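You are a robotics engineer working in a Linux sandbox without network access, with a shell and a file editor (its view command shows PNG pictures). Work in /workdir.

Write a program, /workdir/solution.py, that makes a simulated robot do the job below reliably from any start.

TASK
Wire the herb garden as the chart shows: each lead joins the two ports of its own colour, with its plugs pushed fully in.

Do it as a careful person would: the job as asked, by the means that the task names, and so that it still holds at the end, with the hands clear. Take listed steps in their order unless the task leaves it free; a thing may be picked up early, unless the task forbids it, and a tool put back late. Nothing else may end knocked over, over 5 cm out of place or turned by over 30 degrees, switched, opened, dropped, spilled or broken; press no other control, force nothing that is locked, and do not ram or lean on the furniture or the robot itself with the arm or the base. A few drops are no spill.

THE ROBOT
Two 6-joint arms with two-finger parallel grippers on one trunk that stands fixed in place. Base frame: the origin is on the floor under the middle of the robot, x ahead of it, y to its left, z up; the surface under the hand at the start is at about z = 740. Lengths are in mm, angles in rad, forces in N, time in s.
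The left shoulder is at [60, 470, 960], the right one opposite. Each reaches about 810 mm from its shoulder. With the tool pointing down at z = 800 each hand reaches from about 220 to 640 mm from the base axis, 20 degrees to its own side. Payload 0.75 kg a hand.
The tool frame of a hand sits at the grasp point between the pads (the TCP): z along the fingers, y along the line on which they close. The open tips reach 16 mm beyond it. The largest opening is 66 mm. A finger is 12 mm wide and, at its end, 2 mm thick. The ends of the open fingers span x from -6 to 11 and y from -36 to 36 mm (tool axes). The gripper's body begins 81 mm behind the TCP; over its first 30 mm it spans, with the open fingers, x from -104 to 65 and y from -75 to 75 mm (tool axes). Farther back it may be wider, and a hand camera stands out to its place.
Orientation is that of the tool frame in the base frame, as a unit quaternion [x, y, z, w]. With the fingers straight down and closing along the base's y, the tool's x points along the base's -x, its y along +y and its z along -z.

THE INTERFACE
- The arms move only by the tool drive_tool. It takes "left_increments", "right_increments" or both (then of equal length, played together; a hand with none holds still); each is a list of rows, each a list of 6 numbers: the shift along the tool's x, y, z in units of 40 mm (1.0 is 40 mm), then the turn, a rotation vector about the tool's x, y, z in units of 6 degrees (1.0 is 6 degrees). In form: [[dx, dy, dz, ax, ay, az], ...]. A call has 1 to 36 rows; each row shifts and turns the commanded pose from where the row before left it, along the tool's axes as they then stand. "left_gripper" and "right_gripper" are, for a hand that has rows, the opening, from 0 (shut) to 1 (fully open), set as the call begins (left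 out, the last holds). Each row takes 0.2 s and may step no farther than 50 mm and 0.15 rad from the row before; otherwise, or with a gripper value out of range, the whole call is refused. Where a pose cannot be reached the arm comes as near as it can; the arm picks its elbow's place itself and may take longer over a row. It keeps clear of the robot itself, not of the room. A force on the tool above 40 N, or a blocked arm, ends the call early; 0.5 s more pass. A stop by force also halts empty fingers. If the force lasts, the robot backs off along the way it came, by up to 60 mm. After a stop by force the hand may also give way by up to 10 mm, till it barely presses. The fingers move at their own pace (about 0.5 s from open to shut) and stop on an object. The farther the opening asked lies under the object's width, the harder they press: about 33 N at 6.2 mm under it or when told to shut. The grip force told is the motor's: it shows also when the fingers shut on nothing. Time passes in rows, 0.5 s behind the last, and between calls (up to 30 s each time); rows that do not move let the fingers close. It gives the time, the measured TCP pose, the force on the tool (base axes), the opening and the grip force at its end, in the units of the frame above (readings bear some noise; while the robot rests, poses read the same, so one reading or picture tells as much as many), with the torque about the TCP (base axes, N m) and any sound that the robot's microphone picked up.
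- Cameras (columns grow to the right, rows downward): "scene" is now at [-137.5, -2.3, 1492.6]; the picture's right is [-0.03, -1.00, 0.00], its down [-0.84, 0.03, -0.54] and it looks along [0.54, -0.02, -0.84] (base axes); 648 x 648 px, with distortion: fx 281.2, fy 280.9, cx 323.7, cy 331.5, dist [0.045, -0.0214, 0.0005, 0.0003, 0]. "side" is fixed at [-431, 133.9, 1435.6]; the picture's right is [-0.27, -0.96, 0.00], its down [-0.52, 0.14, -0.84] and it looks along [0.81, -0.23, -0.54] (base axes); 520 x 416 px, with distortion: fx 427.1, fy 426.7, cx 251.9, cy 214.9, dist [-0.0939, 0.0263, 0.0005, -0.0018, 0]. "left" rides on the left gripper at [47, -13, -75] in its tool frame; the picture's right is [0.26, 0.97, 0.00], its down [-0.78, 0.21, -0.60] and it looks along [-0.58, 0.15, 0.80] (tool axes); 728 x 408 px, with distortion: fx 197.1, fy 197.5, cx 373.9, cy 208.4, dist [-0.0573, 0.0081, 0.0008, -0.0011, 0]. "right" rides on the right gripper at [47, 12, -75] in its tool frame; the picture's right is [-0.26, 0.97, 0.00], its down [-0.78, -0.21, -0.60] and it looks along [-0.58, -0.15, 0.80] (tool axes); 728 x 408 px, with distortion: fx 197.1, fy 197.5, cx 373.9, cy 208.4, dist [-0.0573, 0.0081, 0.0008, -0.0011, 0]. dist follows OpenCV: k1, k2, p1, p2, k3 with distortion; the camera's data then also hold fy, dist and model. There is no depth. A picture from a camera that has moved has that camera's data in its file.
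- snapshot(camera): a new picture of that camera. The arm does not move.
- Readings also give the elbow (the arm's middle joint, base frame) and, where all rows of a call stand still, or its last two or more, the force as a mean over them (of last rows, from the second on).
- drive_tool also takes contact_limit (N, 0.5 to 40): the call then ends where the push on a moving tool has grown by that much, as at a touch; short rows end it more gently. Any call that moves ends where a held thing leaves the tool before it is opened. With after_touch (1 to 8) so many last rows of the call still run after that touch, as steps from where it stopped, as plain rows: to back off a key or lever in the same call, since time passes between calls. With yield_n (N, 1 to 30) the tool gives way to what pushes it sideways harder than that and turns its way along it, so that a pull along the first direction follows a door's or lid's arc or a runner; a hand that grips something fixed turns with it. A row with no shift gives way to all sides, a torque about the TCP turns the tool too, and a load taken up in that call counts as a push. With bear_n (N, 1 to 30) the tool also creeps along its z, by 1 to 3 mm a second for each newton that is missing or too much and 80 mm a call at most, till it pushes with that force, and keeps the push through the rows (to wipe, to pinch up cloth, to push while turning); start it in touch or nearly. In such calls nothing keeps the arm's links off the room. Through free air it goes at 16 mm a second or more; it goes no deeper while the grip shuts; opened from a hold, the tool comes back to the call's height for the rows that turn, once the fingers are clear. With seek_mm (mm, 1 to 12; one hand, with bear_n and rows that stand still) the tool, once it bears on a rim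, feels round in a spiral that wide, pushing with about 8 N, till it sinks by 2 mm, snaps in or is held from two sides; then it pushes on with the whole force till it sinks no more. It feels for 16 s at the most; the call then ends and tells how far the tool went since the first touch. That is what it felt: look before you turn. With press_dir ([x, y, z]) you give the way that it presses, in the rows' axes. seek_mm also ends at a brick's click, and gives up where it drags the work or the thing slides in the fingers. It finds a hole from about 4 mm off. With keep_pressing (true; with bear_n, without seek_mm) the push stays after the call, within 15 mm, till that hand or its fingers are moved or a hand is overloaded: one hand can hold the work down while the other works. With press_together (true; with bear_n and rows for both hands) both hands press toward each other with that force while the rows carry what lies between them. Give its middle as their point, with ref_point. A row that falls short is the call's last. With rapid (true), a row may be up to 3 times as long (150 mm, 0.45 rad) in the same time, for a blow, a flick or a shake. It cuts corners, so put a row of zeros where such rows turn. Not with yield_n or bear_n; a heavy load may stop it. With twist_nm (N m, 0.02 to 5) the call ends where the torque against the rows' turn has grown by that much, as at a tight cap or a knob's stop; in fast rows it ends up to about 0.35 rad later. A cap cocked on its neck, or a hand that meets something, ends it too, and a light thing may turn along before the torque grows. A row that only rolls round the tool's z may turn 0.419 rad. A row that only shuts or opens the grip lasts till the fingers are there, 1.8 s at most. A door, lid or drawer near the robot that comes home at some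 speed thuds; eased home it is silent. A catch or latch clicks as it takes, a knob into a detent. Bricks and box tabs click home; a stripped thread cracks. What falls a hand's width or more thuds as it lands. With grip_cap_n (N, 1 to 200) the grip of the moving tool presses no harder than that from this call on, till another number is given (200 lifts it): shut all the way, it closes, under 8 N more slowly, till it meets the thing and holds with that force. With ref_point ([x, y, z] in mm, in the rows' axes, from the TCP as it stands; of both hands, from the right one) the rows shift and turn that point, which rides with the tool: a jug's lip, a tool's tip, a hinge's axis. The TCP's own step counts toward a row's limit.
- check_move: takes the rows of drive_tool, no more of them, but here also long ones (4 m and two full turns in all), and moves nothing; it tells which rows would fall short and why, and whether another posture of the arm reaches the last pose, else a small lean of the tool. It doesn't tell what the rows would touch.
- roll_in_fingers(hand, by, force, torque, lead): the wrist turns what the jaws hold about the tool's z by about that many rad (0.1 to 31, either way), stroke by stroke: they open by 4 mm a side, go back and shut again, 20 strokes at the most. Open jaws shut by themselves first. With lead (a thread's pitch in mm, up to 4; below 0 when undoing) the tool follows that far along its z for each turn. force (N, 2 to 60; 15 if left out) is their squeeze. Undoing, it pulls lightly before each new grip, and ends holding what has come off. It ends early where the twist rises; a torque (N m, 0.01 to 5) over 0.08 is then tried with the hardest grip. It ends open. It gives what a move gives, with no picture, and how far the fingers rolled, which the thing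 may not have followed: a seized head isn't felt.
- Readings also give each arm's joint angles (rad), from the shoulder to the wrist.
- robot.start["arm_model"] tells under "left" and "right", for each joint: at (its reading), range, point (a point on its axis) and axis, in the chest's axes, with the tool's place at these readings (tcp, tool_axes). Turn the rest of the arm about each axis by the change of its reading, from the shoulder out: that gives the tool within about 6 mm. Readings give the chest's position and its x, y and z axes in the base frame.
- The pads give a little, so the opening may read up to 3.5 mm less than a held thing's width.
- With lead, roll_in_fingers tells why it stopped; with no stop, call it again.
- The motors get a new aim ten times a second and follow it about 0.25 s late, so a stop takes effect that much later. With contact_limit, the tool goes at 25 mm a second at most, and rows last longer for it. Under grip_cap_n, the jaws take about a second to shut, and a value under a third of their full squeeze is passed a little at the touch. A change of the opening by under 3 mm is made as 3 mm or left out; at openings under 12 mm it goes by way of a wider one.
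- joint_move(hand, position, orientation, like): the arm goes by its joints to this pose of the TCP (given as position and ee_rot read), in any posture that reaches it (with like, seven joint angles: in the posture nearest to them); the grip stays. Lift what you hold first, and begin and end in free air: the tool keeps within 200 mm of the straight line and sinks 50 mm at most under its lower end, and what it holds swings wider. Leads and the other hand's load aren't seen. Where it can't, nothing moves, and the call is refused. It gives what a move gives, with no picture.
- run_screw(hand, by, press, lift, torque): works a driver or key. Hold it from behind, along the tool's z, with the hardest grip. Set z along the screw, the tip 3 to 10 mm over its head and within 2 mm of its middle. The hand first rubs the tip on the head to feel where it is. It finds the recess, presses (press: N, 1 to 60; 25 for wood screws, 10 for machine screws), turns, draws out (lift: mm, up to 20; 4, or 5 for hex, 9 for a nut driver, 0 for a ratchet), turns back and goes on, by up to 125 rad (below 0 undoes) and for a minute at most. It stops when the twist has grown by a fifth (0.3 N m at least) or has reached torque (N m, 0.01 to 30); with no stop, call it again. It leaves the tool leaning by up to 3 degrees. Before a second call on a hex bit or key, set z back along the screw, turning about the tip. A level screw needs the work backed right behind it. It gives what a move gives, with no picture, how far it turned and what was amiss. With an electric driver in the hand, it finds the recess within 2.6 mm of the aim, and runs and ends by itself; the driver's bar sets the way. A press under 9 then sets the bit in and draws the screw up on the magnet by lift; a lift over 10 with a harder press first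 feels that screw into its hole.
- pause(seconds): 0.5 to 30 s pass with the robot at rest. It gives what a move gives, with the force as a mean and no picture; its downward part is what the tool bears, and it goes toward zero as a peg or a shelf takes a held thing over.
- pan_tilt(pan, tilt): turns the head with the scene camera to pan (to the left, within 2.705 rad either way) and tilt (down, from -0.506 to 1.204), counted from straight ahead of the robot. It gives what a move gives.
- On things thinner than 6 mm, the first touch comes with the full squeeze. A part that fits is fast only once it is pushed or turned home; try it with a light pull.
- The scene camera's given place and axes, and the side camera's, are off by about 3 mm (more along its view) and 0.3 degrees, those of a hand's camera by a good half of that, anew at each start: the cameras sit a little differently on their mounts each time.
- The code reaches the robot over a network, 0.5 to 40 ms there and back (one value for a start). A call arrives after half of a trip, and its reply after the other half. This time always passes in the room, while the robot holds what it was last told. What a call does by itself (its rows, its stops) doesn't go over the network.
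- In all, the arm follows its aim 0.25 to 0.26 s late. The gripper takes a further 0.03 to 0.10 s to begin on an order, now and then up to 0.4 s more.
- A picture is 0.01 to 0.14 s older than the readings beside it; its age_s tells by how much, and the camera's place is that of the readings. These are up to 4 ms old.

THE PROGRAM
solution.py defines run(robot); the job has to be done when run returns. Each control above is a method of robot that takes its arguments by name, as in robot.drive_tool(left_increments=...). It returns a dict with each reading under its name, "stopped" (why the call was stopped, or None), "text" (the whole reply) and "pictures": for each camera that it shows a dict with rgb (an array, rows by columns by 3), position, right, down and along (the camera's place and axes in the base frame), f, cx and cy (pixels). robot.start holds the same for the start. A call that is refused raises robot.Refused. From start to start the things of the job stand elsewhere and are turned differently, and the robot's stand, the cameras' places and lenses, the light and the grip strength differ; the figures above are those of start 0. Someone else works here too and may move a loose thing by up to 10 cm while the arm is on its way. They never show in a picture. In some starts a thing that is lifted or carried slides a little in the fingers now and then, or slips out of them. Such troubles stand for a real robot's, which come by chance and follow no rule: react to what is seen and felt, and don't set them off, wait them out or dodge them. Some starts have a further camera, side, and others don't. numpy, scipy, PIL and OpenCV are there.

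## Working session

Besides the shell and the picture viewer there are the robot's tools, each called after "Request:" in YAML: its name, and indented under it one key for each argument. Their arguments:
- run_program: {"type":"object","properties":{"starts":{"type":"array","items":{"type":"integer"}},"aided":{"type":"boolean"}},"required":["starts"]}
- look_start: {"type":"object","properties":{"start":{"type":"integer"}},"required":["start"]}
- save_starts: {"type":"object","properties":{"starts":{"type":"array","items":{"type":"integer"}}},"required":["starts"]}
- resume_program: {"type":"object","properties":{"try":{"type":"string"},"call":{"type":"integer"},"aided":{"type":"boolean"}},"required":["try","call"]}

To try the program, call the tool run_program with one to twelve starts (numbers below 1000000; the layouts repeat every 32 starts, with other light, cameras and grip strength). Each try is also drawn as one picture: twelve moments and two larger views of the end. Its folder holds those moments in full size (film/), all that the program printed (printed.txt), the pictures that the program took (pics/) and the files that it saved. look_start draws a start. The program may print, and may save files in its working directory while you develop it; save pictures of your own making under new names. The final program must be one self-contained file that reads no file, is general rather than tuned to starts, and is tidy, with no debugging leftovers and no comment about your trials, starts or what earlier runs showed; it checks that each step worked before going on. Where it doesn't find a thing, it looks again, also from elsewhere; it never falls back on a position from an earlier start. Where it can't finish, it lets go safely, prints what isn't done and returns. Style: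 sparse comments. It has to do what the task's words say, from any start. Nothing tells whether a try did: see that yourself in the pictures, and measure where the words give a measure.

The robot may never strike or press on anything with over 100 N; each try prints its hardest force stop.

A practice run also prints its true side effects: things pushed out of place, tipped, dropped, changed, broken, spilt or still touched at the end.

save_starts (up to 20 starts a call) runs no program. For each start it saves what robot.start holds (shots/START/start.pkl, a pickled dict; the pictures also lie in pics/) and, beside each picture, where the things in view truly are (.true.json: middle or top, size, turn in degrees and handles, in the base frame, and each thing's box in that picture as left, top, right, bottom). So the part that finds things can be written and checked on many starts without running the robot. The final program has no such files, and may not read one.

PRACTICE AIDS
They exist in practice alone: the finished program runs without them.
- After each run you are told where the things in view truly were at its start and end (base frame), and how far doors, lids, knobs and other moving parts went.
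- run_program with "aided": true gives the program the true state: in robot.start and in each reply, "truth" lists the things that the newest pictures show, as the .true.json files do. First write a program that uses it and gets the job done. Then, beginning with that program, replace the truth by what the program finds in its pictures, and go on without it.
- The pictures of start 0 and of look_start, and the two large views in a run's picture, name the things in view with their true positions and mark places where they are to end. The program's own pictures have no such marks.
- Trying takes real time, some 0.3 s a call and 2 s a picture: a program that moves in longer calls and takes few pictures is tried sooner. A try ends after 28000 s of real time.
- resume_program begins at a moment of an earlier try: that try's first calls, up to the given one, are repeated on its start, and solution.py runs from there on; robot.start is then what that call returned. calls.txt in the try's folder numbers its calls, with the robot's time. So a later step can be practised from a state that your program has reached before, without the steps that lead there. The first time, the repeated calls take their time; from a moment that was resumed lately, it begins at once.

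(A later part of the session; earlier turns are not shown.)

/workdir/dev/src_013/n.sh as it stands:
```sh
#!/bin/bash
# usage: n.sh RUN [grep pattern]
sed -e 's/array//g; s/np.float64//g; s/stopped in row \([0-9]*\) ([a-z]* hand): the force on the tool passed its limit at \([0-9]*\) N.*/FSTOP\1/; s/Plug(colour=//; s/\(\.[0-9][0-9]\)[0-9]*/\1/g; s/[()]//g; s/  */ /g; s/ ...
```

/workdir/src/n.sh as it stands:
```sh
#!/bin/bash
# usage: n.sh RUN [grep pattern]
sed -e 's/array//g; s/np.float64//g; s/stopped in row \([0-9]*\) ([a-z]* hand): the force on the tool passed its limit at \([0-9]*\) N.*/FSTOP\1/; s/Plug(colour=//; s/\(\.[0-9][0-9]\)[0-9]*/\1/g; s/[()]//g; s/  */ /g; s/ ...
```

```bash
cd /workdir; ls runs | tail -9; for s in 3 4; do echo == $s; W=130 src/n.sh 017_start$s 'PLUG|MOVE|FAIL|RESULT|REFUSED|^ports'; done
```

```text
016_start9
017_start0
017_start1
017_start2
017_start3
017_start4
017_start5
017_start6
017_start7
== 3
ports 31.83 0.43
ports 30.88 0.62
ports ['red', [560., -56., 782.], 'orange', [560., -478., 782.], 'yellow', [560., 114., 782.], 'green', [560., -180., 782.], 'blue
MOVE 'blue', centre=[515. , 54.5, 747. ], yaw=1.91 right [15. -34.] t 12.20
PLUG 'blue', centre=[413.5, 10.5, 747. ], yaw=2.25 right [37. -8. 12.] [560. -98. 782.] 3.07 t 57.50
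 RESULT blue 0.62 True [550, -100, 782, 89, 90] t 133.00
PLUG 'red', centre=[513. , -310.5, 747. ], yaw=4.89 right [30. 15. 18.] [560. -56. 782.] 5.76 t 140.80
 RESULT red 0.84 True [551, -58, 782, 90, 90] t 205.20
MOVE 'yellow', centre=[457. , 7.5, 747. ], yaw=1.38 right [30. 0.] t 212.60
PLUG 'yellow', centre=[369., 56., 747.], yaw=0.78 left [30. 0. -12.] [560. 114. 782.] 0.00 t 254.30
 RESULT yellow 2.24 False [551, 115, 782, 90, 90] t 316.70
 RESULT yellow 0.65 True [551, 115, 782, 92, 91] t 358.80
MOVE 'green', centre=[431., 259., 747.], yaw=1.38 left [15. 0.] t 365.40
PLUG 'green', centre=[387.5, 85.5, 747. ], yaw=2.25 right [30. -15. 0.] [560. -180. 782.] 6.09 t 409.30
 RESULT green 0.13 True [551, -184, 782, 95, 91] t 501.60
PLUG 'green', centre=[431. , -247.5, 747. ], yaw=4.63 right [30. 0. 0.] [560. -288. 782.] 0.00 t 509.00
 RESULT green 2.08 False [551, -290, 782, 90, 91] t 569.90
 RESULT green 1.63 True [551, -290, 782, 90, 90] t 582.80
PLUG 'blue', centre=[429. , -546.5, 747. ], yaw=4.87 right [30. 0. -6.] [560. -376. 782.] 0.00 t 588.70
 RESULT blue 0.25 True [551, -380, 782, 92, 90] t 644.10
PLUG 'yellow', centre=[385. , -213.5, 747. ], yaw=4.18 right [30. -8. 18.] [560. -14. 782.] 3.07 t 651.20
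 FAIL yellow no entry
PLUG 'yellow', centre=[361.5, -189.5, 747. ], yaw=4.10 right [30. -15. 18.] [560. -14. 782.] 5.76 t 699.70
 RESULT yellow 1.25 True [551, -16, 782, 90, 89] t 759.00
PLUG 'red', centre=[385. , 255.5, 747. ], yaw=1.75 left [30. 0. 0.] [560. 252. 782.] 0.00 t 766.00
 RESULT red 1.78 True [551, 250, 782, 90, 90] t 832.60
MOVE 'orange', centre=[319. , 249.5, 747. ], yaw=1.57 left [15. 0.] t 839.40
PLUG 'orange', centre=[357. , 125.5, 747. ], yaw=0.70 right [37. 0. 0.] [560. -140. 782.] 0.70 t 879.70
 FAIL orange unseen
PLUG 'orange', centre=[307. , -377.5, 747. ], yaw=4.18 right [30. 0. -12.] [560. -478. 782.] 0.00 t 901.60
 RESULT orange 0.79 True [551, -480, 782, 89, 90] t 959.70
PLUG 'orange', centre=[313. , 17.5, 747. ], yaw=1.57 right [30. 0. 12.] [560. -140. 782.] 0.00 t 966.70
 RESULT orange 3.86 False [547, -142, 782, 87, 89] t 1079.30
 RESULT orange 4.54 False [547, -142, 782, 87, 89] t 1166.40
 RESULT orange 4.24 False [547, -142, 782, 88, 89] t 1232.90
== 4
ports 28.90 0.62
ports ['red', [512., 304., 782.], 'orange', [512., -428., 782.], 'yellow', [512., 38., 782.], 'green', [512., -236., 782.], 'blue'
PLUG 'red', centre=[459. , -265.5, 747. ], yaw=4.81 right [37. 15. 18.] [512. -6. 782.] 5.76 t 7.70
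 RESULT red 0.44 True [501, -8, 782, 87, 90] t 79.30
PLUG 'yellow', centre=[410.5, 133. , 747. ], yaw=1.57 left [30. 0. -18.] [512. 38. 782.] 0.03 t 87.50
 RESULT yellow 1.89 True [500, 34, 782, 89, 90] t 150.90
PLUG 'yellow', centre=[401., -268., 747.], yaw=4.89 right [30. 0. 0.] [512. -704. 782.] 0.00 t 158.60
 FAIL yellow no port
PLUG 'green', centre=[367. , -179.5, 747. ], yaw=4.71 right [30. 0. 0.] [512. -236. 782.] 0.00 t 171.50
 RESULT green 0.87 True [500, -240, 782, 102, 89] t 266.50
PLUG 'orange', centre=[360.5, -374. , 747. ], yaw=4.71 right [30. 0. -18.] [512. -428. 782.] 0.00 t 272.50
 FAIL orange unseen
PLUG 'green', centre=[359., 61., 747.], yaw=1.30 right [30. 0. 0.] [512. -134. 782.] 0.00 t 298.40
 RESULT green 1.41 True [499, -134, 782, 91, 90] t 395.80
PLUG 'orange', centre=[394. , -3.5, 747. ], yaw=2.35 right [25. 0. 12.] [512. -88. 782.] 2.79 t 403.40
 FAIL orange no entry
PLUG 'orange', centre=[377., -30., 747.], yaw=2.35 right [30. 0. 12.] [512. -88. 782.] 0.00 t 523.60
 RESULT orange 13.35 False [485, -88, 780, 20, 139] t 603.00
PLUG 'red', centre=[355.5, 331. , 747. ], yaw=2.17 left [30. 0. 6.] [512. 304. 782.] 0.00 t 619.00
 RESULT red 0.06 True [501, 300, 782, 91, 90] t 682.70
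PLUG 'yellow', centre=[399.5, -278.5, 747. ], yaw=5.15 right [30. 0. 0.] [512. -704. 782.] 0.00 t 689.80
 FAIL yellow no port
PLUG 'blue', centre=[322.5, -423.5, 747. ], yaw=4.89 right [30. 0. -6.] [512. -328. 782.] 0.00 t 702.60
 RESULT blue -0.13 True [501, -330, 782, 82, 91] t 760.20
PLUG 'orange', centre=[385. , -398.5, 747. ], yaw=4.71 right [30. 0. -18.] [512. -428. 782.] 0.00 t 767.50
 RESULT orange -0.27 True [501, -430, 782, 90, 90] t 823.50
PLUG 'blue', centre=[311.5, 35.5, 747. ], yaw=1.54 right [30. 0. 18.] [512. -46. 782.] 0.00 t 831.00
 RESULT blue 0.62 True [501, -50, 782, 88, 90] t 896.50
PLUG 'yellow', centre=[399.5, -278.5, 747. ], yaw=5.07 right [30. 0. 0.] [512. -704. 782.] 0.00 t 904.60
 FAIL yellow no port
PLUG 'yellow', centre=[399.5, -278.5, 747. ], yaw=5.07 right [30. 0. 0.] [512. -704. 782.] 0.00 t 917.50
 FAIL yellow no port
PLUG 'yellow', centre=[400. , -279.5, 747. ], yaw=5.07 right [30. 0. 0.] [512. -704. 782.] 0.00 t 929.60
 FAIL yellow no port
PLUG 'yellow', centre=[401.5, -281. , 747. ], yaw=5.15 right [30. 0. 0.] [512. -704. 782.] 0.00 t 941.60
 FAIL yellow no port
PLUG 'yellow', centre=[400. , -279.5, 747. ], yaw=5.07 right [30. 0. 0.] [512. -704. 782.] 0.00 t 953.60
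 FAIL yellow no port
PLUG 'yellow', centre=[400. , -279.5, 747. ], yaw=5.05 right [30. 0. 0.] [512. -704. 782.] 0.00 t 965.80
 FAIL yellow no port
PLUG 'yellow', centre=[400. , -279.5, 747. ], yaw=5.07 right [30. 0. 0.] [512. -704. 782.] 0.00 t 978.00
 FAIL yellow no port
PLUG 'yellow', centre=[400. , -279.5, 747. ], yaw=5.07 right [30. 0. 0.] [512. -704. 782.] 0.00 t 990.00
 FAIL yellow no port
PLUG 'yellow', centre=[400.5, -280. , 747. ], yaw=5.13 right [30. 0. 0.] [512. -704. 782.] 0.00 t 1002.20
 FAIL yellow no port
PLUG 'yellow', centre=[400.5, -280. , 747. ], yaw=5.13 right [30. 0. 0.] [512. -704. 782.] 0.00 t 1014.20
 FAIL yellow no port
PLUG 'yellow', centre=[400. , -279.5, 747. ], yaw=5.07 right [30. 0. 0.] [512. -704. 782.] 0.00 t 1026.50
 FAIL yellow no port
PLUG 'yellow', centre=[400. , -279.5, 747. ], yaw=5.07 right [30. 0. 0.] [512. -704. 782.] 0.00 t 1038.70
 FAIL yellow no port
PLUG 'yellow', centre=[399.5, -279. , 747. ], yaw=5.07 right [30. 0. 0.] [512. -704. 782.] 0.00 t 1050.90
 FAIL yellow no port
PLUG 'yellow', centre=[401.5, -281. , 747. ], yaw=5.15 right [30. 0. 0.] [512. -704. 782.] 0.00 t 1062.90
 FAIL yellow no port
PLUG 'yellow', centre=[400. , -279.5, 747. ], yaw=5.07 right [30. 0. 0.] [512. -704. 782.] 0.00 t 1075.00
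 FAIL yellow no port
PLUG 'yellow', centre=[401.5, -281. , 747. ], yaw=5.15 right [30. 0. 0.] [512. -704. 782.] 0.00 t 1087.00
 FAIL yellow no port
PLUG 'yellow', centre=[401. , -280.5, 747. ], yaw=5.15 right [30. 0. 0.] [512. -704. 782.] 0.00 t 1099.10
 FAIL yellow no port
PLUG 'yellow', centre=[401.5, -281. , 747. ], yaw=5.15 right [30. 0. 0.] [512. -704. 782.] 0.00 t 1111.30
 FAIL yellow no port
PLUG 'yellow', centre=[400. , -279.5, 747. ], yaw=5.07 right [30. 0. 0.] [512. -704. 782.] 0.00 t 1123.40
 FAIL yellow no port
PLUG 'yellow', centre=[399.5, -278.5, 747. ], yaw=5.07 right [30. 0. 0.] [512. -704. 782.] 0.00 t 1135.80
 FAIL yellow no port
PLUG 'yellow', centre=[402.5, -282. , 747. ], yaw=5.15 right [30. 0. 0.] [512. -704. 782.] 0.00 t 1147.90
 FAIL yellow no port
PLUG 'yellow', centre=[400. , -279.5, 747. ], yaw=5.07 right [30. 0. 0.] [512. -704. 782.] 0.00 t 1159.90
 FAIL yellow no port
PLUG 'yellow', centre=[400. , -279.5, 747. ], yaw=5.07 right [30. 0. 0.] [512. -704. 782.] 0.00 t 1172.00
 FAIL yellow no port
PLUG 'yellow', centre=[400. , -279.5, 747. ], yaw=5.07 right [30. 0. 0.] [512. -704. 782.] 0.00 t 1183.90
 FAIL yellow no port
PLUG 'yellow', centre=[401., -280., 747.], yaw=5.15 right [30. 0. 0.] [512. -704. 782.] 0.00 t 1195.90
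 FAIL yellow no port
PLUG 'yellow', centre=[400. , -279.5, 747. ], yaw=5.07 right [30. 0. 0.] [512. -704. 782.] 0.00 t 1208.10
 FAIL yellow no port
PLUG 'yellow', centre=[400. , -279.5, 747. ], yaw=5.07 right [30. 0. 0.] [512. -704. 782.] 0.00 t 1220.00
 FAIL yellow no port
```

```bash
cd /workdir; for s in 5 6 7; do echo == $s; W=130 src/n.sh 017_start$s 'PLUG|MOVE|FAIL|RESULT|REFUSED|^ports'; done
```

```text
== 5
ports 35.44 0.57
ports ['red', [514., -4., 782.], 'orange', [514., -88., 782.], 'yellow', [514., 38., 782.], 'green', [514., -238., 782.], 'blue', 
MOVE 'blue', centre=[468.5, -421. , 747. ], yaw=4.71 right [15. 18.] t 8.50
PLUG 'blue', centre=[385., -438., 747.], yaw=4.81 right [30. 0. -6.] [514. -330. 782.] 0.00 t 57.00
 RESULT blue 3.38 False [498, -330, 782, 88, 90] t 181.10
 RESULT blue 3.99 False [497, -330, 782, 85, 91] t 193.20
 RESULT blue 3.62 False [497, -330, 782, 85, 91] t 206.90
PLUG 'red', centre=[445., 291., 747.], yaw=1.57 left [30. -8. 6.] [514. 306. 782.] 3.07 t 212.60
 RESULT red 0.11 True [501, 300, 782, 105, 90] t 292.10
MOVE 'yellow', centre=[403., -280., 747.], yaw=4.79 right [15. 0.] t 298.60
PLUG 'yellow', centre=[319., -138., 747.], yaw=4.89 left [30. 0. -18.] [514. 38. 782.] 0.00 t 341.30
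 FAIL yellow no entry
PLUG 'yellow', centre=[308., -18., 747.], yaw=5.13 left [30. 0. -18.] [514. 38. 782.] 2.61 t 455.20
 FAIL yellow no entry
PLUG 'yellow', centre=[296.5, -30.5, 747. ], yaw=4.53 left [30. 0. -18.] [514. 38. 782.] 0.00 t 495.90
 FAIL yellow no entry
PLUG 'yellow', centre=[295., -67., 747.], yaw=5.05 left [30. 0. -18.] [514. 38. 782.] 0.47 t 534.80
 FAIL yellow moved
PLUG 'yellow', centre=[395. , 145.5, 747. ], yaw=1.30 left [30. 0. 0.] [514. 170. 782.] 0.00 t 550.00
 RESULT yellow 2.06 False [501, 165, 782, 90, 90] t 615.70
 RESULT yellow 0.93 True [501, 165, 782, 95, 89] t 628.20
PLUG 'blue', centre=[395. , 147.5, 747. ], yaw=1.57 right [37. -8. 18.] [514. -46. 782.] 5.03 t 634.30
 RESULT blue 3.45 False [497, -50, 782, 91, 90] t 726.10
 RESULT blue -0.08 True [501, -50, 782, 91, 90] t 746.60
PLUG 'red', centre=[385. , -201.5, 747. ], yaw=4.79 right [30. 0. 18.] [514. -4. 782.] 0.00 t 754.90
 RESULT red 0.64 True [501, -8, 782, 89, 90] t 814.00
MOVE 'green', centre=[377. , 259.5, 747. ], yaw=1.49 left [15. 0.] t 821.50
MOVE 'green', centre=[301., 172., 747.], yaw=2.17 left [0. 10.] t 864.60
MOVE 'green', centre=[296. , 129.5, 747. ], yaw=2.61 left [15. 0.] t 906.40
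PLUG 'green', centre=[378.5, -91.5, 747. ], yaw=4.71 right [25. 0. 0.] [514. -238. 782.] 1.75 t 964.90
 RESULT green 1.47 True [501, -240, 782, 89, 90] t 1032.40
PLUG 'orange', centre=[355.5, -393. , 747. ], yaw=4.79 right [30. 0. -12.] [514. -430. 782.] 0.00 t 1039.10
 RESULT orange 0.51 True [501, -430, 782, 89, 90] t 1100.30
PLUG 'yellow', centre=[349.5, -146. , 747. ], yaw=4.81 left [37. 0. -18.] [514. 38. 782.] 0.80 t 1107.00
 FAIL yellow no entry
PLUG 'yellow', centre=[344.5, -31. , 747. ], yaw=5.31 left [30. 0. -18.] [514. 38. 782.] 0.96 t 1212.50
 RESULT yellow 1.03 True [501, 34, 782, 90, 90] t 1260.90
PLUG 'orange', centre=[347. , 111.5, 747. ], yaw=1.65 right [30. 0. 12.] [514. -88. 782.] 0.00 t 1268.80
 RESULT orange 0.70 True [501, -92, 782, 84, 91] t 1334.70
== 6
ports 31.68 0.47
ports 31.87 0.45
ports 34.66 0.66
ports ['red', [504., -56., 782.], 'orange', [504., -140., 782.], 'yellow', [504., -14., 782.], 'green', [504., -288., 782.], 'blue
MOVE 'red', centre=[481., 307., 747.], yaw=1.57 left [0. -26.] t 16.80
MOVE 'red', centre=[479. , -243.5, 747. ], yaw=4.71 right [0. 34.] t 67.90
MOVE 'green', centre=[457., 213., 747.], yaw=1.38 left [0. -18.] t 127.10
PLUG 'green', centre=[351. , 63.5, 747. ], yaw=1.20 right [30. 0. 0.] [504. -180. 782.] 0.00 t 175.90
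 RESULT green 0.73 True [501, -184, 782, 92, 90] t 242.90
MOVE 'yellow', centre=[451. , 17.5, 747. ], yaw=1.49 left [0. -18.] t 250.60
PLUG 'yellow', centre=[365., 64., 747.], yaw=1.57 left [25. -8. -6.] [504. 116. 782.] 5.89 t 298.70
 RESULT yellow 2.03 False [501, 115, 782, 90, 90] t 359.40
 RESULT yellow 1.16 True [501, 115, 782, 88, 91] t 372.20
PLUG 'yellow', centre=[418.5, -221.5, 747. ], yaw=4.89 right [37. 8. 18.] [504. -14. 782.] 4.43 t 378.50
 RESULT yellow 1.99 True [501, -16, 782, 88, 90] t 443.20
PLUG 'red', centre=[397. , 225.5, 747. ], yaw=1.57 left [30. 0. 0.] [504. 252. 782.] 0.00 t 452.20
 RESULT red 1.73 True [501, 250, 782, 90, 90] t 515.30
PLUG 'blue', centre=[386.5, 125.5, 747. ], yaw=1.38 right [37. 0. 0.] [504. -98. 782.] 1.59 t 522.80
 RESULT blue 2.89 False [498, -100, 782, 90, 90] t 643.40
 RESULT blue 3.12 False [498, -100, 782, 91, 90] t 655.00
 RESULT blue 3.08 False [498, -100, 782, 90, 90] t 669.40
MOVE 'orange', centre=[353., 258., 747.], yaw=1.49 left [15. 0.] t 676.10
PLUG 'orange', centre=[303., 130., 747.], yaw=1.12 right [30. 0. 0.] [504. -140. 782.] 0.00 t 717.40
 RESULT orange 0.89 True [501, -142, 782, 90, 91] t 779.30
PLUG 'blue', centre=[345., -429., 747.], yaw=4.63 right [30. 0. -6.] [504. -376. 782.] 0.00 t 787.00
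 RESULT blue 2.12 False [501, -380, 782, 90, 90] t 851.80
 RESULT blue 1.45 True [501, -380, 782, 90, 90] t 863.60
PLUG 'green', centre=[334.5, -120. , 747. ], yaw=6.88 right [30. 0. 0.] [504. -288. 782.] 2.39 t 869.90
 FAIL green turned
MOVE 'green', centre=[334.5, -118.5, 747. ], yaw=-2.19 right [-15. 10.] t 886.90
 FAIL green unseen
PLUG 'red', centre=[333.5, -180.5, 747. ], yaw=2.95 right [30. 0. 18.] [504. -56. 782.] 0.00 t 905.90
 RESULT red 0.45 True [501, -58, 782, 90, 90] t 987.90
PLUG 'orange', centre=[271., -384., 747.], yaw=5.57 right [25. -8. -12.] [504. -478. 782.] 5.90 t 995.60
 RESULT orange 1.48 True [501, -480, 782, 90, 90] t 1072.30
== 7
ports 38.74 0.73
ports ['red', [510., -116., 782.], 'orange', [510., -540., 782.], 'yellow', [510., 58., 782.], 'green', [510., -348., 782.], 'blue
PLUG 'red', centre=[457. , 221.5, 747. ], yaw=1.57 left [30. -15. 0.] [510. 192. 782.] 6.74 t 8.50
 RESULT red 1.65 True [501, 200, 782, 90, 90] t 82.40
PLUG 'red', centre=[452.5, -312.5, 747. ], yaw=4.97 right [30. 8. 0.] [510. -116. 782.] 3.07 t 89.80
 RESULT red 0.74 True [501, -108, 782, 86, 91] t 152.80
MOVE 'yellow', centre=[422.5, 2.5, 747. ], yaw=1.38 right [15. 0.] t 160.30
PLUG 'yellow', centre=[311., 64., 747.], yaw=1.65 left [30. 0. -18.] [510. 58. 782.] 0.55 t 196.30
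 RESULT yellow 2.71 False [501, 65, 782, 91, 90] t 259.20
 RESULT yellow None False [] t 272.30
MOVE 'yellow', centre=[514.5, 61.5, 747. ], yaw=3.66 left [-15. 34.] t 278.80
 FAIL yellow unseen
PLUG 'green', centre=[406.5, 103. , 747. ], yaw=1.49 right [30. 0. 0.] [510. -244. 782.] 0.66 t 296.70
 RESULT green 0.42 True [501, -234, 782, 90, 90] t 362.50
MOVE 'yellow', centre=[514.5, 61.5, 747. ], yaw=3.66 left [-15. 34.] t 370.20
 FAIL yellow unseen
PLUG 'yellow', centre=[405., -272., 747.], yaw=4.97 right [30. 0. 12.] [510. -72. 782.] 0.00 t 388.20
 RESULT yellow 0.94 True [501, -66, 782, 90, 90] t 479.60
MOVE 'yellow', centre=[425.5, -127.5, 747. ], yaw=3.92 right [-15. 10.] t 487.10
 FAIL yellow unseen
PLUG 'green', centre=[390.5, -327.5, 747. ], yaw=4.89 right [30. 0. -6.] [510. -348. 782.] 0.00 t 506.60
 RESULT green 0.30 True [501, -340, 782, 89, 90] t 569.10
MOVE 'yellow', centre=[458. , -155.5, 747. ], yaw=4.45 right [-15. 10.] t 576.60
 FAIL yellow unseen
MOVE 'yellow', centre=[484.5, -80.5, 747. ], yaw=3.24 left [-15. 34.] t 595.10
 FAIL yellow unseen
MOVE 'yellow', centre=[514.5, 58.5, 747. ], yaw=2.63 right [-15. -34.] t 614.40
 FAIL yellow unseen
PLUG 'yellow', centre=[465.5, 47. , 747. ], yaw=1.04 left [25. -15. -18.] [510. 58. 782.] 9.39 t 632.40
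 FAIL yellow unseen
PLUG 'orange', centre=[365.5, -361. , 747. ], yaw=4.63 right [30. 0. 12.] [510. -540. 782.] 0.00 t 649.20
 RESULT orange 2.07 False [501, -530, 782, 90, 90] t 717.70
 RESULT orange -1.04 True [501, -530, 782, 91, 90] t 757.30
PLUG 'blue', centre=[353., -462., 747.], yaw=4.71 right [30. 0. -18.] [510. -438. 782.] 0.00 t 764.80
 RESULT blue 0.56 True [501, -430, 782, 91, 90] t 819.40
PLUG 'orange', centre=[350. , 8.5, 747. ], yaw=1.49 right [30. 0. 0.] [510. -198. 782.] 0.00 t 826.50
 RESULT orange 0.93 True [501, -192, 782, 90, 90] t 895.80
MOVE 'yellow', centre=[422.5, -32.5, 747. ], yaw=1.83 right [15. 0.] t 903.50
 FAIL yellow unseen
PLUG 'blue', centre=[334.5, 26. , 747. ], yaw=1.49 right [30. 0. 0.] [510. -156. 782.] 0.00 t 916.30
 RESULT blue 1.21 True [500, -150, 782, 92, 90] t 977.20
```

```bash
cd /workdir; W=170 src/n.sh 017_start3 'PLUG|RESULT|push|again|relaxed|CUT' | awk '/t 966/{f=1} f' | cut -c1-150 | head -90
```

```text
PLUG 'orange', centre=[313. , 17.5, 747. ], yaw=1.57 right [30. 0. 12.] [560. -140. 782.] 0.00 t 966.70
 push F 6.00 18.92 d 9.90 g 4.48 [1. -0.9] [-13. -6. 5.] False [531, -141, 781, 94, 91]
 push F 6.00 18.92 d 11.66 g 1.76 [0.6 -0.3] [-22. -11.1 6.3] False [533, -141, 781, 94, 92]
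 push F 9.00 18.92 d 14.75 g 3.09 [1.5 -0.7] [-17.1 -6.8 4.7] False [536, -142, 782, 92, 91]
 push F 9.00 18.92 d 16.89 g 2.14 [0.8 -0.3] [-29.2 -13.8 7.9] False [538, -141, 782, 91, 91]
 push F 9.00 18.92 d 17.99 g 1.10 [1.6 -0.9] [-16.4 -3.3 6. ] False [539, -142, 782, 91, 90]
 push F 12.00 18.92 d 19.05 g 1.06 [1. -0.9] [-27.9 -10.9 3.7] False [540, -142, 782, 89, 90]
 push F 15.00 18.92 d 20.57 g 1.51 [1.2 -0.2] [-26.3 -9.5 5.8] False [540, -142, 782, 90, 90]
 push F 18.00 18.92 d 21.42 g 0.85 [0.9 -0.8] [-27.3 -7.5 3.4] False [541, -142, 782, 90, 90]
 push F 21.00 18.92 d 22.79 g 1.38 [1.2 -1. ] [-26.9 -6.8 6.2] False [541, -142, 782, 90, 90]
 push F 24.00 18.92 d 24.90 g 2.10 [1.2 -0.8] [-33. -10.8 9.6] False [543, -142, 782, 91, 90]
 push F 24.00 18.92 d 26.39 g 1.49 [1.2 -1.1] [-33.7 -12. 6.5] False [544, -142, 782, 90, 90]
 CUT right FSTOP9
 push F 27.00 18.92 d 26.74 g 0.35 [1.7 -1.5] [0.5 0.9 -3.3] False [545, -142, 782, 87, 89]
 push F 30.00 18.92 d 29.33 g 2.59 [0.5 -0.7] [-27.8 -6.2 5.9] False [546, -142, 782, 90, 90]
 CUT right FSTOP9
 push F 30.00 18.92 d 29.74 g 0.41 [1.4 -1.2] [0.1 1.2 -3.2] False [547, -142, 782, 87, 89]
 CUT right FSTOP5
 push F 33.00 18.92 d 29.43 g -0.32 [0.3 -0.3] [-1.5 -1. -0.4] False [547, -142, 782, 90, 90]
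 push F 33 18.92 d 31.36 g 1.93 [1.8 -1.9] [-28.5 -7.1 8.3] False [547, -142, 782, 90, 90]
 CUT right FSTOP5
 push F 33 18.92 d 30.21 g -1.15 [1.7 -1.6] [2.4 1.4 -3.4] False [547, -142, 782, 87, 89]
 CUT right FSTOP6
 push F 33 18.92 d 30.37 g 0.16 [0.3 -0.5] [2.7 3. -3.6] False [547, -142, 782, 86, 89]
 push F 33 18.92 d 32.33 g 1.96 [0.4 -0.5] [-26.4 -8.2 4.1] False [547, -142, 782, 89, 90]
 push F 33 18.92 d 31.89 g -0.44 [1.3 -0.7] [-33.7 -11.1 11.3] False [547, -142, 782, 91, 90]
 CUT right FSTOP4
 push F 33 18.92 d 30.61 g -1.28 [1.9 -1.6] [-2.4 -1.8 -0.4] False [547, -142, 782, 90, 90]
 push F 33 18.92 d 32.39 g 1.78 [1.4 -2. ] [-27.1 -5.8 6.5] False [547, -142, 782, 92, 91]
 CUT right FSTOP5
 push F 33 18.92 d 30.72 g -1.67 [1.2 -1.4] [-2.8 -2.6 -1. ] False [547, -142, 782, 88, 90]
 CUT right FSTOP5
 push F 33 18.92 d 30.76 g 0.05 [1.2 -1. ] [-2.3 -1.8 -0.1] False [547, -142, 782, 90, 90]
 CUT right FSTOP6
 push F 33 18.92 d 30.82 g 0.06 [1.8 -1.8] [-3.5 -4. -0.2] False [547, -142, 782, 88, 90]
 push F 33 18.92 d 32.01 g 1.19 [1.3 -1. ] [-32. -11.4 6.9] False [547, -142, 782, 91, 90]
 CUT right FSTOP4
 push F 33 18.92 d 30.43 g -1.58 [1.6 -1.4] [-1.8 -0.8 -0.4] False [547, -142, 782, 90, 90]
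 push F 33 18.92 d 32.36 g 1.93 [1.7 -1.7] [-32.9 -12.9 5.3] False [547, -142, 782, 90, 90]
 CUT right FSTOP8
 push F 33 18.92 d 30.84 g -1.52 [1.4 -1. ] [-1.1 -0.4 -0.4] False [547, -142, 782, 91, 90]
 push F 33 18.92 d 31.92 g 1.08 [1.5 -1.5] [-36.7 -13.3 8.9] False [547, -142, 782, 90, 90]
 relaxed [-0.8 0.8 2.7] [547, -142, 782, 90, 90]
 RESULT orange 3.86 False [547, -142, 782, 87, 89] t 1079.30
 again 12.60 [0.1 0.6 0.8]
 push F 6.00 18.92 d 28.24 g 2.78 [0.9 -2.6] [-24.9 -12.3 12.6] False [547, -142, 782, 91, 90]
 push F 6.00 18.92 d 28.61 g 0.37 [-1. -1.] [-24.4 -10.2 11.3] False [547, -142, 782, 91, 90]
 push F 9.00 18.92 d 29.24 g 0.63 [-0.7 -1.4] [-22.7 -8.5 10.5] False [548, -142, 782, 91, 90]
 push F 12.00 18.92 d 29.84 g 0.60 [-1. -1.5] [-20.6 -6.2 6.4] False [548, -142, 782, 91, 90]
 push F 15.00 18.92 d 30.41 g 0.57 [-0.9 -1.1] [-23. -4.9 6.8] False [548, -142, 782, 91, 90]
 push F 18.00 18.92 d 31.13 g 0.72 [-0.8 -1.6] [-32.7 -12.9 7. ] False [548, -142, 782, 91, 90]
 push F 21.00 18.92 d 32.01 g 0.88 [-0.8 -2.1] [-25.2 -5.2 7.8] False [548, -142, 782, 91, 90]
 push F 24.00 18.92 d 32.47 g 0.47 [-0.9 -1.9] [-27. -5.2 9. ] False [548, -142, 782, 92, 91]
 push F 27.00 18.92 d 33.04 g 0.56 [-0.7 -2.3] [-29.4 -7.7 8.1] False [548, -142, 782, 92, 91]
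 push F 30.00 18.92 d 32.93 g -0.11 [-1. -2.1] [-32. -11.5 6.9] False [548, -142, 782, 90, 90]
 CUT right FSTOP9
 push F 33.00 18.92 d 31.61 g -1.32 [-0.8 -2.1] [0.2 1.2 -2.6] False [548, -142, 782, 87, 89]
 push F 33 18.92 d 33.44 g 1.83 [-1.9 -1.5] [-27.2 -6.3 8.7] False [548, -142, 782, 91, 90]
 CUT right FSTOP4
 push F 33 18.92 d 31.92 g -1.52 [-0.9 -2.5] [-6.9 -4.2 1.1] False [548, -142, 782, 90, 90]
 push F 33 18.92 d 34.08 g 2.16 [-1.1 -2.9] [-26.3 -6. 8.4] False [548, -142, 782, 92, 91]
 CUT right FSTOP8
 push F 33 18.92 d 31.64 g -2.43 [-1.1 -2.2] [-1.7 -2. -0.5] False [548, -142, 782, 90, 90]
 push F 33 18.92 d 33.94 g 2.30 [-0.8 -3.2] [-26. -5.9 5.8] False [548, -142, 782, 92, 91]
 CUT right FSTOP8
 push F 33 18.92 d 32.20 g -1.74 [-1.2 -2.5] [-3.8 -0.8 2.4] False [548, -142, 782, 90, 90]
 CUT right FSTOP4
 push F 33 18.92 d 31.92 g -0.28 [-0.5 -3.7] [-0.5 -1.2 -0.6] False [547, -142, 782, 90, 90]
 push F 33 18.92 d 34.30 g 2.39 [-1. -3.5] [-25.5 -3. 10.3] False [547, -142, 782, 91, 90]
 CUT right FSTOP4
 push F 33 18.92 d 32.03 g -2.28 [-0.7 -3. ] [2. 0.1 -1.8] False [547, -142, 782, 89, 90]
 push F 33 18.92 d 33.90 g 1.87 [-1.2 -2.8] [-23.6 -3.6 4.4] False [547, -142, 782, 91, 90]
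 CUT right FSTOP5
 push F 33 18.92 d 32.31 g -1.60 [-0.9 -2.7] [4.5 4.4 -1.5] False [547, -142, 782, 88, 90]
 push F 33 18.92 d 33.73 g 1.42 [-1.8 -2.1] [-29.8 -6.4 9.6] False [547, -142, 782, 92, 91]
 CUT right FSTOP9
 push F 33 18.92 d 32.22 g -1.51 [-0.6 -3.2] [-1.5 -0.8 -0.3] False [547, -142, 782, 90, 90]
 CUT right FSTOP4
 push F 33 18.92 d 32.45 g 0.23 [-0.8 -3.5] [-0.9 -1.2 0.6] False [547, -142, 782, 90, 90]
 push F 33 18.92 d 34.14 g 1.69 [-0.9 -3.5] [-32.6 -10.9 9.3] False [547, -142, 782, 92, 91]
 CUT right FSTOP9
 push F 33 18.92 d 31.88 g -2.27 [-0.6 -3.2] [0. 0.9 -1.6] False [546, -142, 782, 88, 90]
 push F 33 18.92 d 33.87 g 2.00 [-1.7 -2.4] [-20.1 -1.7 4.4] False [547, -142, 782, 90, 90]
 push F 33 18.92 d 34.40 g 0.53 [-1. -3.1] [-22.3 -3.2 7.6] False [547, -142, 782, 92, 91]
 CUT right FSTOP8
 push F 33 18.92 d 32.42 g -1.99 [-1.1 -2.8] [2.9 1.6 1.8] False [547, -142, 782, 90, 90]
 relaxed [0.3 0.5 0.5] [547, -142, 782, 90, 90]
 RESULT orange 4.54 False [547, -142, 782, 87, 89] t 1166.40
 again 12.60 [1.8 0.9 0.2]
 push F 6.00 18.92 d 27.76 g 0.40 [1. 0.5] [-24. -11.1 6.1] False [547, -142, 782, 90, 90]
```

```bash
cd /workdir; W=170 src/n.sh 017_start5 'PLUG|RESULT|push|again|relaxed|CUT' | awk '/t 57.0/{f=1} /t 212/{f=0} f' | cut -c1-150 | head -60
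```

```text
PLUG 'blue', centre=[385., -438., 747.], yaw=4.81 right [30. 0. -6.] [514. -330. 782.] 0.00 t 57.00
 push F 6.00 21.45 d 12.90 g 5.80 [0.7 -0.4] [-8.6 -2.7 2. ] False [485, -330, 782, 90, 90]
 push F 6.00 21.45 d 17.17 g 4.27 [0.8 -0.6] [-9.5 -1.9 4.6] False [489, -330, 782, 93, 91]
 push F 6.00 21.45 d 18.54 g 1.37 [0.4 -1.2] [-21.1 -4.4 4.9] False [490, -330, 782, 92, 91]
 push F 9.00 21.45 d 20.60 g 2.06 [0.8 -1.5] [-19. -3.7 6.8] False [492, -330, 782, 92, 91]
 push F 9.00 21.45 d 23.26 g 2.66 [0.7 -1.3] [-19. -3.4 6.7] False [495, -330, 782, 92, 91]
 push F 9.00 21.45 d 26.76 g 3.49 [0.6 -0.9] [-20.3 -2.5 4.9] False [498, -330, 782, 92, 91]
 push F 9.00 21.45 d 27.00 g 0.24 [0.5 -1.1] [-25. -3.5 9.9] False [498, -330, 782, 91, 90]
 push F 12.00 21.45 d 27.07 g 0.07 [0.4 -1.3] [-30.2 -6.4 9.3] False [498, -330, 782, 90, 90]
 push F 15.00 21.45 d 27.10 g 0.03 [0.6 -1.3] [-28.4 -2.3 10.3] False [498, -330, 782, 91, 90]
 push F 18.00 21.45 d 27.13 g 0.03 [0.6 -1.3] [-31.2 -4.6 7.9] False [498, -330, 782, 91, 90]
 push F 21.00 21.45 d 27.31 g 0.17 [0.6 -1. ] [-35.6 -2.5 13.8] False [498, -330, 782, 90, 90]
 push F 24.00 21.45 d 27.25 g -0.06 [0.8 -1. ] [-35.1 -3.2 13.8] False [498, -330, 782, 90, 90]
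 CUT right FSTOP9
 push F 27.00 21.45 d 26.49 g -0.76 [0.8 -1.1] [5.3 1.4 -4.3] False [498, -330, 782, 86, 89]
 push F 30.00 21.45 d 27.11 g 0.62 [0.6 -0.2] [-34. -1.7 10. ] False [498, -330, 782, 89, 90]
 CUT right FSTOP5
 push F 33.00 21.45 d 26.26 g -0.85 [0.8 -0.7] [-2. -2.5 -4.3] False [498, -330, 782, 85, 89]
 push F 33 21.45 d 27.34 g 1.08 [0.7 -0.2] [-29.4 -1.4 9.8] False [498, -330, 782, 89, 90]
 CUT right FSTOP9
 push F 33 21.45 d 26.72 g -0.62 [1. -0.] [-1.5 -1.9 -0.7] False [498, -330, 782, 87, 90]
 push F 33 21.45 d 27.44 g 0.73 [0.9 0. ] [-35. -2.5 10.8] False [498, -330, 782, 129, 90]
 CUT right FSTOP9
 push F 33 21.45 d 26.59 g -0.86 [1. 0.] [5.3 3. -0.5] False [498, -330, 782, 143, 89]
 CUT right FSTOP10
 push F 33 21.45 d 26.46 g -0.13 [0.9 1. ] [3.5 1.8 -4.1] False [498, -330, 782, 108, 89]
 push F 33 21.45 d 27.24 g 0.78 [0.8 1.5] [-30.6 -2.7 11.4] False [498, -330, 782, 90, 90]
 push F 33 21.45 d 27.31 g 0.07 [0.9 1. ] [-33.9 -2.5 12.6] False [498, -330, 782, 89, 90]
 CUT right FSTOP5
 push F 33 21.45 d 26.32 g -0.99 [1.1 1. ] [5.6 3.1 -0.5] False [498, -330, 782, 97, 89]
 CUT right FSTOP9
 push F 33 21.45 d 26.72 g 0.40 [0.6 1.9] [-3. -0.8 -0.2] False [498, -330, 782, 91, 90]
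 push F 33 21.45 d 27.33 g 0.62 [0.9 1.4] [-36. -3.1 13. ] False [498, -330, 782, 88, 90]
 CUT right FSTOP1
 push F 33 21.45 d 26.74 g -0.59 [1. 1.2] [-2.3 -1.5 -0.9] False [498, -330, 782, 88, 90]
 CUT right FSTOP5
 push F 33 21.45 d 26.16 g -0.58 [1.1 1.5] [-1.4 -1.8 -4.7] False [498, -330, 782, 96, 89]
 CUT right FSTOP10
 push F 33 21.45 d 26.20 g 0.04 [1. 1.7] [4.1 1.5 -3.8] False [498, -330, 782, 92, 90]
 push F 33 21.45 d 27.34 g 1.14 [1.3 2. ] [-28.2 -0.3 10.3] False [498, -330, 782, 89, 90]
 CUT right FSTOP9
 push F 33 21.45 d 26.53 g -0.80 [1.3 1.4] [-1.2 0.2 -5. ] False [498, -330, 782, 88, 90]
 relaxed [3.2 1.3 -0.9] [498, -330, 782, 88, 90]
 RESULT blue 3.38 False [498, -330, 782, 88, 90] t 181.10
 again 12.40 [1.6 0. -0.5]
 CUT right stopped in row 8 right hand: the held thing left the tool; the commanded pose is now the measured one []
 push F 6.00 21.45 d 20.89 g 0.07 [2.6 22.8] [5.2 2.7 -0.6] False [497, -330, 782, 84, 91]
 relaxed [5.1 2.1 -0.4] [497, -330, 782, 85, 91]
 RESULT blue 3.99 False [497, -330, 782, 85, 91] t 193.20
 again 12.70 [0.1 -0.3 -0.1]
 CUT right stopped in row 11 right hand: the held thing left the tool; the commanded pose is now the measured one []
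 push F 6.00 21.45 d 23.18 g 4.47 [2.1 22.5] [3.8 1.9 0.9] False [497, -330, 782, 86, 91]
 relaxed [4.2 2.5 -0.4] [497, -330, 782, 86, 91]
 RESULT blue 3.62 False [497, -330, 782, 85, 91] t 206.90
```

```bash
cd /workdir; W=170 src/n.sh 017_start5 'PLUG|RESULT|pic|held|again|aim|shut' | awk '/t 57.0/{f=1} /t 212/{f=0} f' | cut -c1-170 | head -60;  W=170 src/n.sh 017_start6 'PLUG|RESULT|push|again|relaxed|CUT|pic|held' | awk '/t 522.8/{f=1} /t 676/{f=0} f' | cut -c1-150 | awk 'NR<32 || /RESULT|pic|again|held/'
```

```text
PLUG 'blue', centre=[385., -438., 747.], yaw=4.81 right [30. 0. -6.] [514. -330. 782.] 0.00 t 57.00
 pic 48 right
 pic 50 right
 pic 54 right
 pic 56 right
 pic 58 right
 shut 12.60 [5.7 0. 19.6]
 pic 68 right
 held fit 0.99 [6.8, -0.5, 14. ], [-0.9, 0. , 0.5], 0.39
 held [6.8, -0.5, 14. ], 30.1 12.60 [371, -448, 818, 165, 87]
 aim -26 [-0.5 -0.1 -1.1] [0. 0. 0.] [-9.3 -3.4 4.3] [443, -329, 784, 82, 89]
 aim -12 [-0.2 -1.8 0.4] [0. 0. 0.6] [-10.3 -4. 3.9] [458, -331, 783, 81, 88]
 pic 73 right
 held fit 1.08 [7.7, -0.3, 12.6], [-0.9, 0. , 0.5], 0.40
 held [7.7, -0.3, 12.6], 30.7 12.60 [458, -331, 783, 81, 88]
 aim -3 [0.7 -0.4 -0.3] [0. 1.1 0.4] [-9.2 -4. 6.7] [470, -330, 782, 85, 89]
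 aim 8 [-7.4 -0.4 -4. ] [0. 1.4 0.6] [-26.1 -7.5 9.2] [472, -330, 779, 103, 93]
 aim -26 [-0.4 0.9 0.9] [0. 1.4 0.6] [-8.7 -4. 5.1] [445, -329, 785, 109, 94]
 aim -12 [-0.3 0.3 0.5] [0. 0.8 0.1] [-11. -3.6 4.8] [459, -330, 783, 109, 94]
 pic 80 right
 held fit 1.06 [8.3, -0.1, 13. ], [-0.9, 0. , 0.4], 0.40
 held [8.3, -0.1, 13. ], 26.3 12.60 [459, -330, 783, 109, 94]
 aim -3 [-0.4 0.2 -0. ] [0. 0.7 -0.2] [-11. -4.6 3.6] [469, -330, 783, 88, 90]
 aim 8 [-0.9 0.7 -0.4] [0. 0.5 -0.2] [-11.8 -3.2 3. ] [479, -330, 782, 88, 90]
 pic 128 right
 RESULT blue 3.38 False [498, -330, 782, 88, 90] t 181.10
 again 12.40 [1.6 0. -0.5]
 pic 133 right
 held fit 1.05 [5.5, -0.4, 11.3], [-1. , 0. , 0.1], 0.35
 held [5.5, -0.4, 11.3], 3.4 12.40 [498, -330, 782, 89, 90]
 CUT right stopped in row 8 right hand: the held thing left the tool; the commanded pose is now the measured one []
 pic 140 right
 RESULT blue 3.99 False [497, -330, 782, 85, 91] t 193.20
 again 12.70 [0.1 -0.3 -0.1]
 pic 145 right
 held fit 1.00 [5.7, -0.3, 10.1], [-1. , 0. , 0.1], 0.29
 held [5.7, -0.3, 10.1], 5.7 12.70 [497, -330, 782, 86, 91]
 CUT right stopped in row 11 right hand: the held thing left the tool; the commanded pose is now the measured one []
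 pic 152 right
 RESULT blue 3.62 False [497, -330, 782, 85, 91] t 206.90
 pic 157 scene
PLUG 'blue', centre=[386.5, 125.5, 747. ], yaw=1.38 right [37. 0. 0.] [504. -98. 782.] 1.59 t 522.80
 pic 384 right
 pic 386 right
 pic 390 right
 pic 392 right
 pic 394 right
 pic 405 right
 held fit 1.15 [6.8, -2. , 13.5], [-0.8, 0. , 0.6], 0.48
 held [6.8, -2. , 13.5], 38.0 12.50 [376, 133, 822, 178, 90]
 pic 410 right
 held fit 0.99 [6.2, -2.7, 15.5], [-0.8, 0. , 0.6], 0.32
 held [6.2, -2.7, 15.5], 34.4 12.50 [457, -98, 781, 111, 91]
 push F 6.00 21.67 d 10.93 g 3.43 [-0.6 -1.3] [-0.2 3.8 -10.4] False [482, -100, 783, 64, 88]
 push F 6.00 21.67 d 15.05 g 4.12 [-0.6 -0.5] [-11.9 -9.5 3. ] False [486, -100, 782, 102, 91]
 push F 6.00 21.67 d 18.11 g 3.06 [-0.4 -1.7] [-12.1 -5.4 6.4] False [488, -100, 782, 103, 91]
 push F 6.00 21.67 d 19.88 g 1.77 [-0.6 -2.3] [-17.5 -8.1 9. ] False [490, -100, 782, 100, 91]
 push F 9.00 21.67 d 21.16 g 1.28 [-0.4 -2. ] [-13.7 -2.3 7.5] False [490, -100, 782, 100, 91]
 push F 12.00 21.67 d 22.41 g 1.26 [-0.3 -2. ] [-15.9 -3.7 6.8] False [491, -100, 782, 99, 91]
 push F 15.00 21.67 d 24.73 g 2.31 [-0.3 -2.2] [-23.5 -10. 8.4] False [492, -100, 782, 97, 91]
 push F 15.00 21.67 d 26.55 g 1.82 [-0.1 -2.5] [-21.4 -5.7 8.6] False [494, -100, 782, 94, 90]
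 push F 18.00 21.67 d 29.53 g 2.98 [-0.1 -2.4] [-24.7 -8.6 5.5] False [496, -100, 782, 94, 91]
 push F 18.00 21.67 d 30.82 g 1.29 [-0. -2.8] [-25.8 -6.8 9.4] False [497, -100, 782, 91, 90]
 CUT right FSTOP5
 push F 21.00 21.67 d 30.09 g -0.72 [0.1 -2.5] [-1.8 -4. -1.9] False [497, -100, 782, 87, 90]
 push F 24.00 21.67 d 30.97 g 0.88 [-0.7 -2.8] [-28.3 -8.1 6.4] False [497, -100, 782, 91, 90]
 CUT right FSTOP8
 push F 27.00 21.67 d 30.24 g -0.74 [0.3 -2.3] [-3.3 -4.2 -2.3] False [497, -100, 782, 86, 90]
 push F 30.00 21.67 d 31.16 g 0.92 [-0.6 -2.8] [-30.9 -8.9 9.2] False [497, -100, 782, 89, 90]
 CUT right FSTOP8
 push F 33.00 21.67 d 30.31 g -0.85 [0.2 -2.3] [-1.7 -2. -1. ] False [497, -100, 782, 95, 90]
 push F 33 21.67 d 31.12 g 0.82 [-0.6 -3. ] [-33.1 -12.6 8.2] False [497, -100, 782, 95, 90]
 pic 455 right
 RESULT blue 2.89 False [498, -100, 782, 90, 90] t 643.40
 again 12.50 [0.4 -0. -0.1]
 pic 460 right
 held fit 0.82 [4.4, -2.8, 15.4], [-1. , 0. , 0.2], 0.31
 held [4.4, -2.8, 15.4], 14.3 12.50 [498, -100, 782, 90, 90]
 pic 466 right
 RESULT blue 3.12 False [498, -100, 782, 91, 90] t 655.00
 again 12.50 [0.8 0.2 -1.7]
 pic 471 right
 held fit 0.84 [3.2, -2.5, 13.2], [-1. , 0. , 0.3], 0.39
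 held [3.2, -2.5, 13.2], 17.6 12.50 [498, -100, 782, 90, 90]
 pic 477 right
 RESULT blue 3.08 False [498, -100, 782, 90, 90] t 669.40
 pic 482 scene
 pic 485 left
 pic 487 left
 pic 489 left
 pic 517 scene
 pic 520 right
 pic 522 right
 pic 526 right
 pic 528 right
 pic 530 right
 pic 541 right
 held fit 1.14 [5.6, -1.9, 14.1], [-0.9, 0. , 0.5], 0.39
 held [5.6, -1.9, 14.1], 29.9 12.70 [306, 134, 823, 154, 90]
 pic 546 right
 held fit 1.01 [5.9, -1.6, 14.8], [-0.9, 0. , 0.5], 0.29
 held [5.9, -1.6, 14.8], 31.6 12.50 [460, -140, 781, 89, 90]
 pic 562 right
 RESULT orange 0.89 True [501, -142, 782, 90, 91] t 779.30
 pic 567 scene
 pic 570 right
 pic 572 right
 pic 576 right
 pic 578 right
 pic 580 right
 pic 590 right
 held fit 1.16 [5.1, -2. , 15.8], [-0.9, 0. , 0.5], 0.5
 held [5.1, -2. , 15.8], 29.8 12.50 [342, -442, 813, 170, 90]
 pic 595 right
 held fit 1.03 [5. , -2.3, 15.5], [-0.9, 0. , 0.5], 0.51
 held [5. , -2.3, 15.5], 29.4 12.50 [457, -381, 782, 88, 89]
 pic 612 right
 RESULT blue 2.12 False [501, -380, 782, 90, 90] t 851.80
 again 12.50 [-1. 1.1 -0.7]
 pic 617 right
 held fit 1.14 [3.7, -2.5, 13.5], [-1. , 0. , 0.2], 0.32
 held [3.7, -2.5, 13.5], 12.9 12.50 [501, -380, 782, 90, 90]
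 pic 623 right
 RESULT blue 1.45 True [501, -380, 782, 90, 90] t 863.60
 pic 628 scene
 pic 631 right
 pic 633 right
 pic 637 right
 pic 641 scene
 pic 645 right
 pic 649 scene
 pic 652 right
 pic 654 right
 pic 659 right
 pic 661 right
 pic 663 right
 pic 674 right
 held fit 1.22 [4.6, -2.1, 15.3], [-0.9, 0. , 0.5], 0.56
 held [4.6, -2.1, 15.3], 29.1 12.50 [320, -185, 813, 84, 90]
 pic 680 right
 held fit 1.00 [5.2, -1.8, 14.5], [-0.9, 0. , 0.5], 0.37
 held [5.2, -1.8, 14.5], 31.4 12.50 [459, -59, 783, 90, 90]
 pic 698 right
 RESULT red 0.45 True [501, -58, 782, 90, 90] t 987.90
 pic 703 scene
 pic 706 right
 pic 708 right
 pic 712 right
 pic 714 right
 pic 716 right
 pic 728 right
 held fit 0.94 [1. , -2.2, 17.5], [-1. , 0. , 0.3], 0.42
 held [1. , -2.2, 17.5], 17.4 12.50 [285, -390, 814, 48, 97]
 pic 733 right
 held fit 1.13 [1.6, -1.8, 16. ], [-0.9, 0. , 0.3], 0.35
 held [1.6, -1.8, 16. ], 19.0 12.50 [460, -480, 784, 89, 91]
 pic 740 right
 held fit 1.20 [2.1, -2.1, 15.4], [-1. , 0. , 0.3], 0.37
 held [2.1, -2.1, 15.4], 15.0 12.50 [464, -480, 780, 90, 97]
 pic 760 right
 RESULT orange 1.48 True [501, -480, 782, 90, 90] t 1072.30
 pic 765 scene
```

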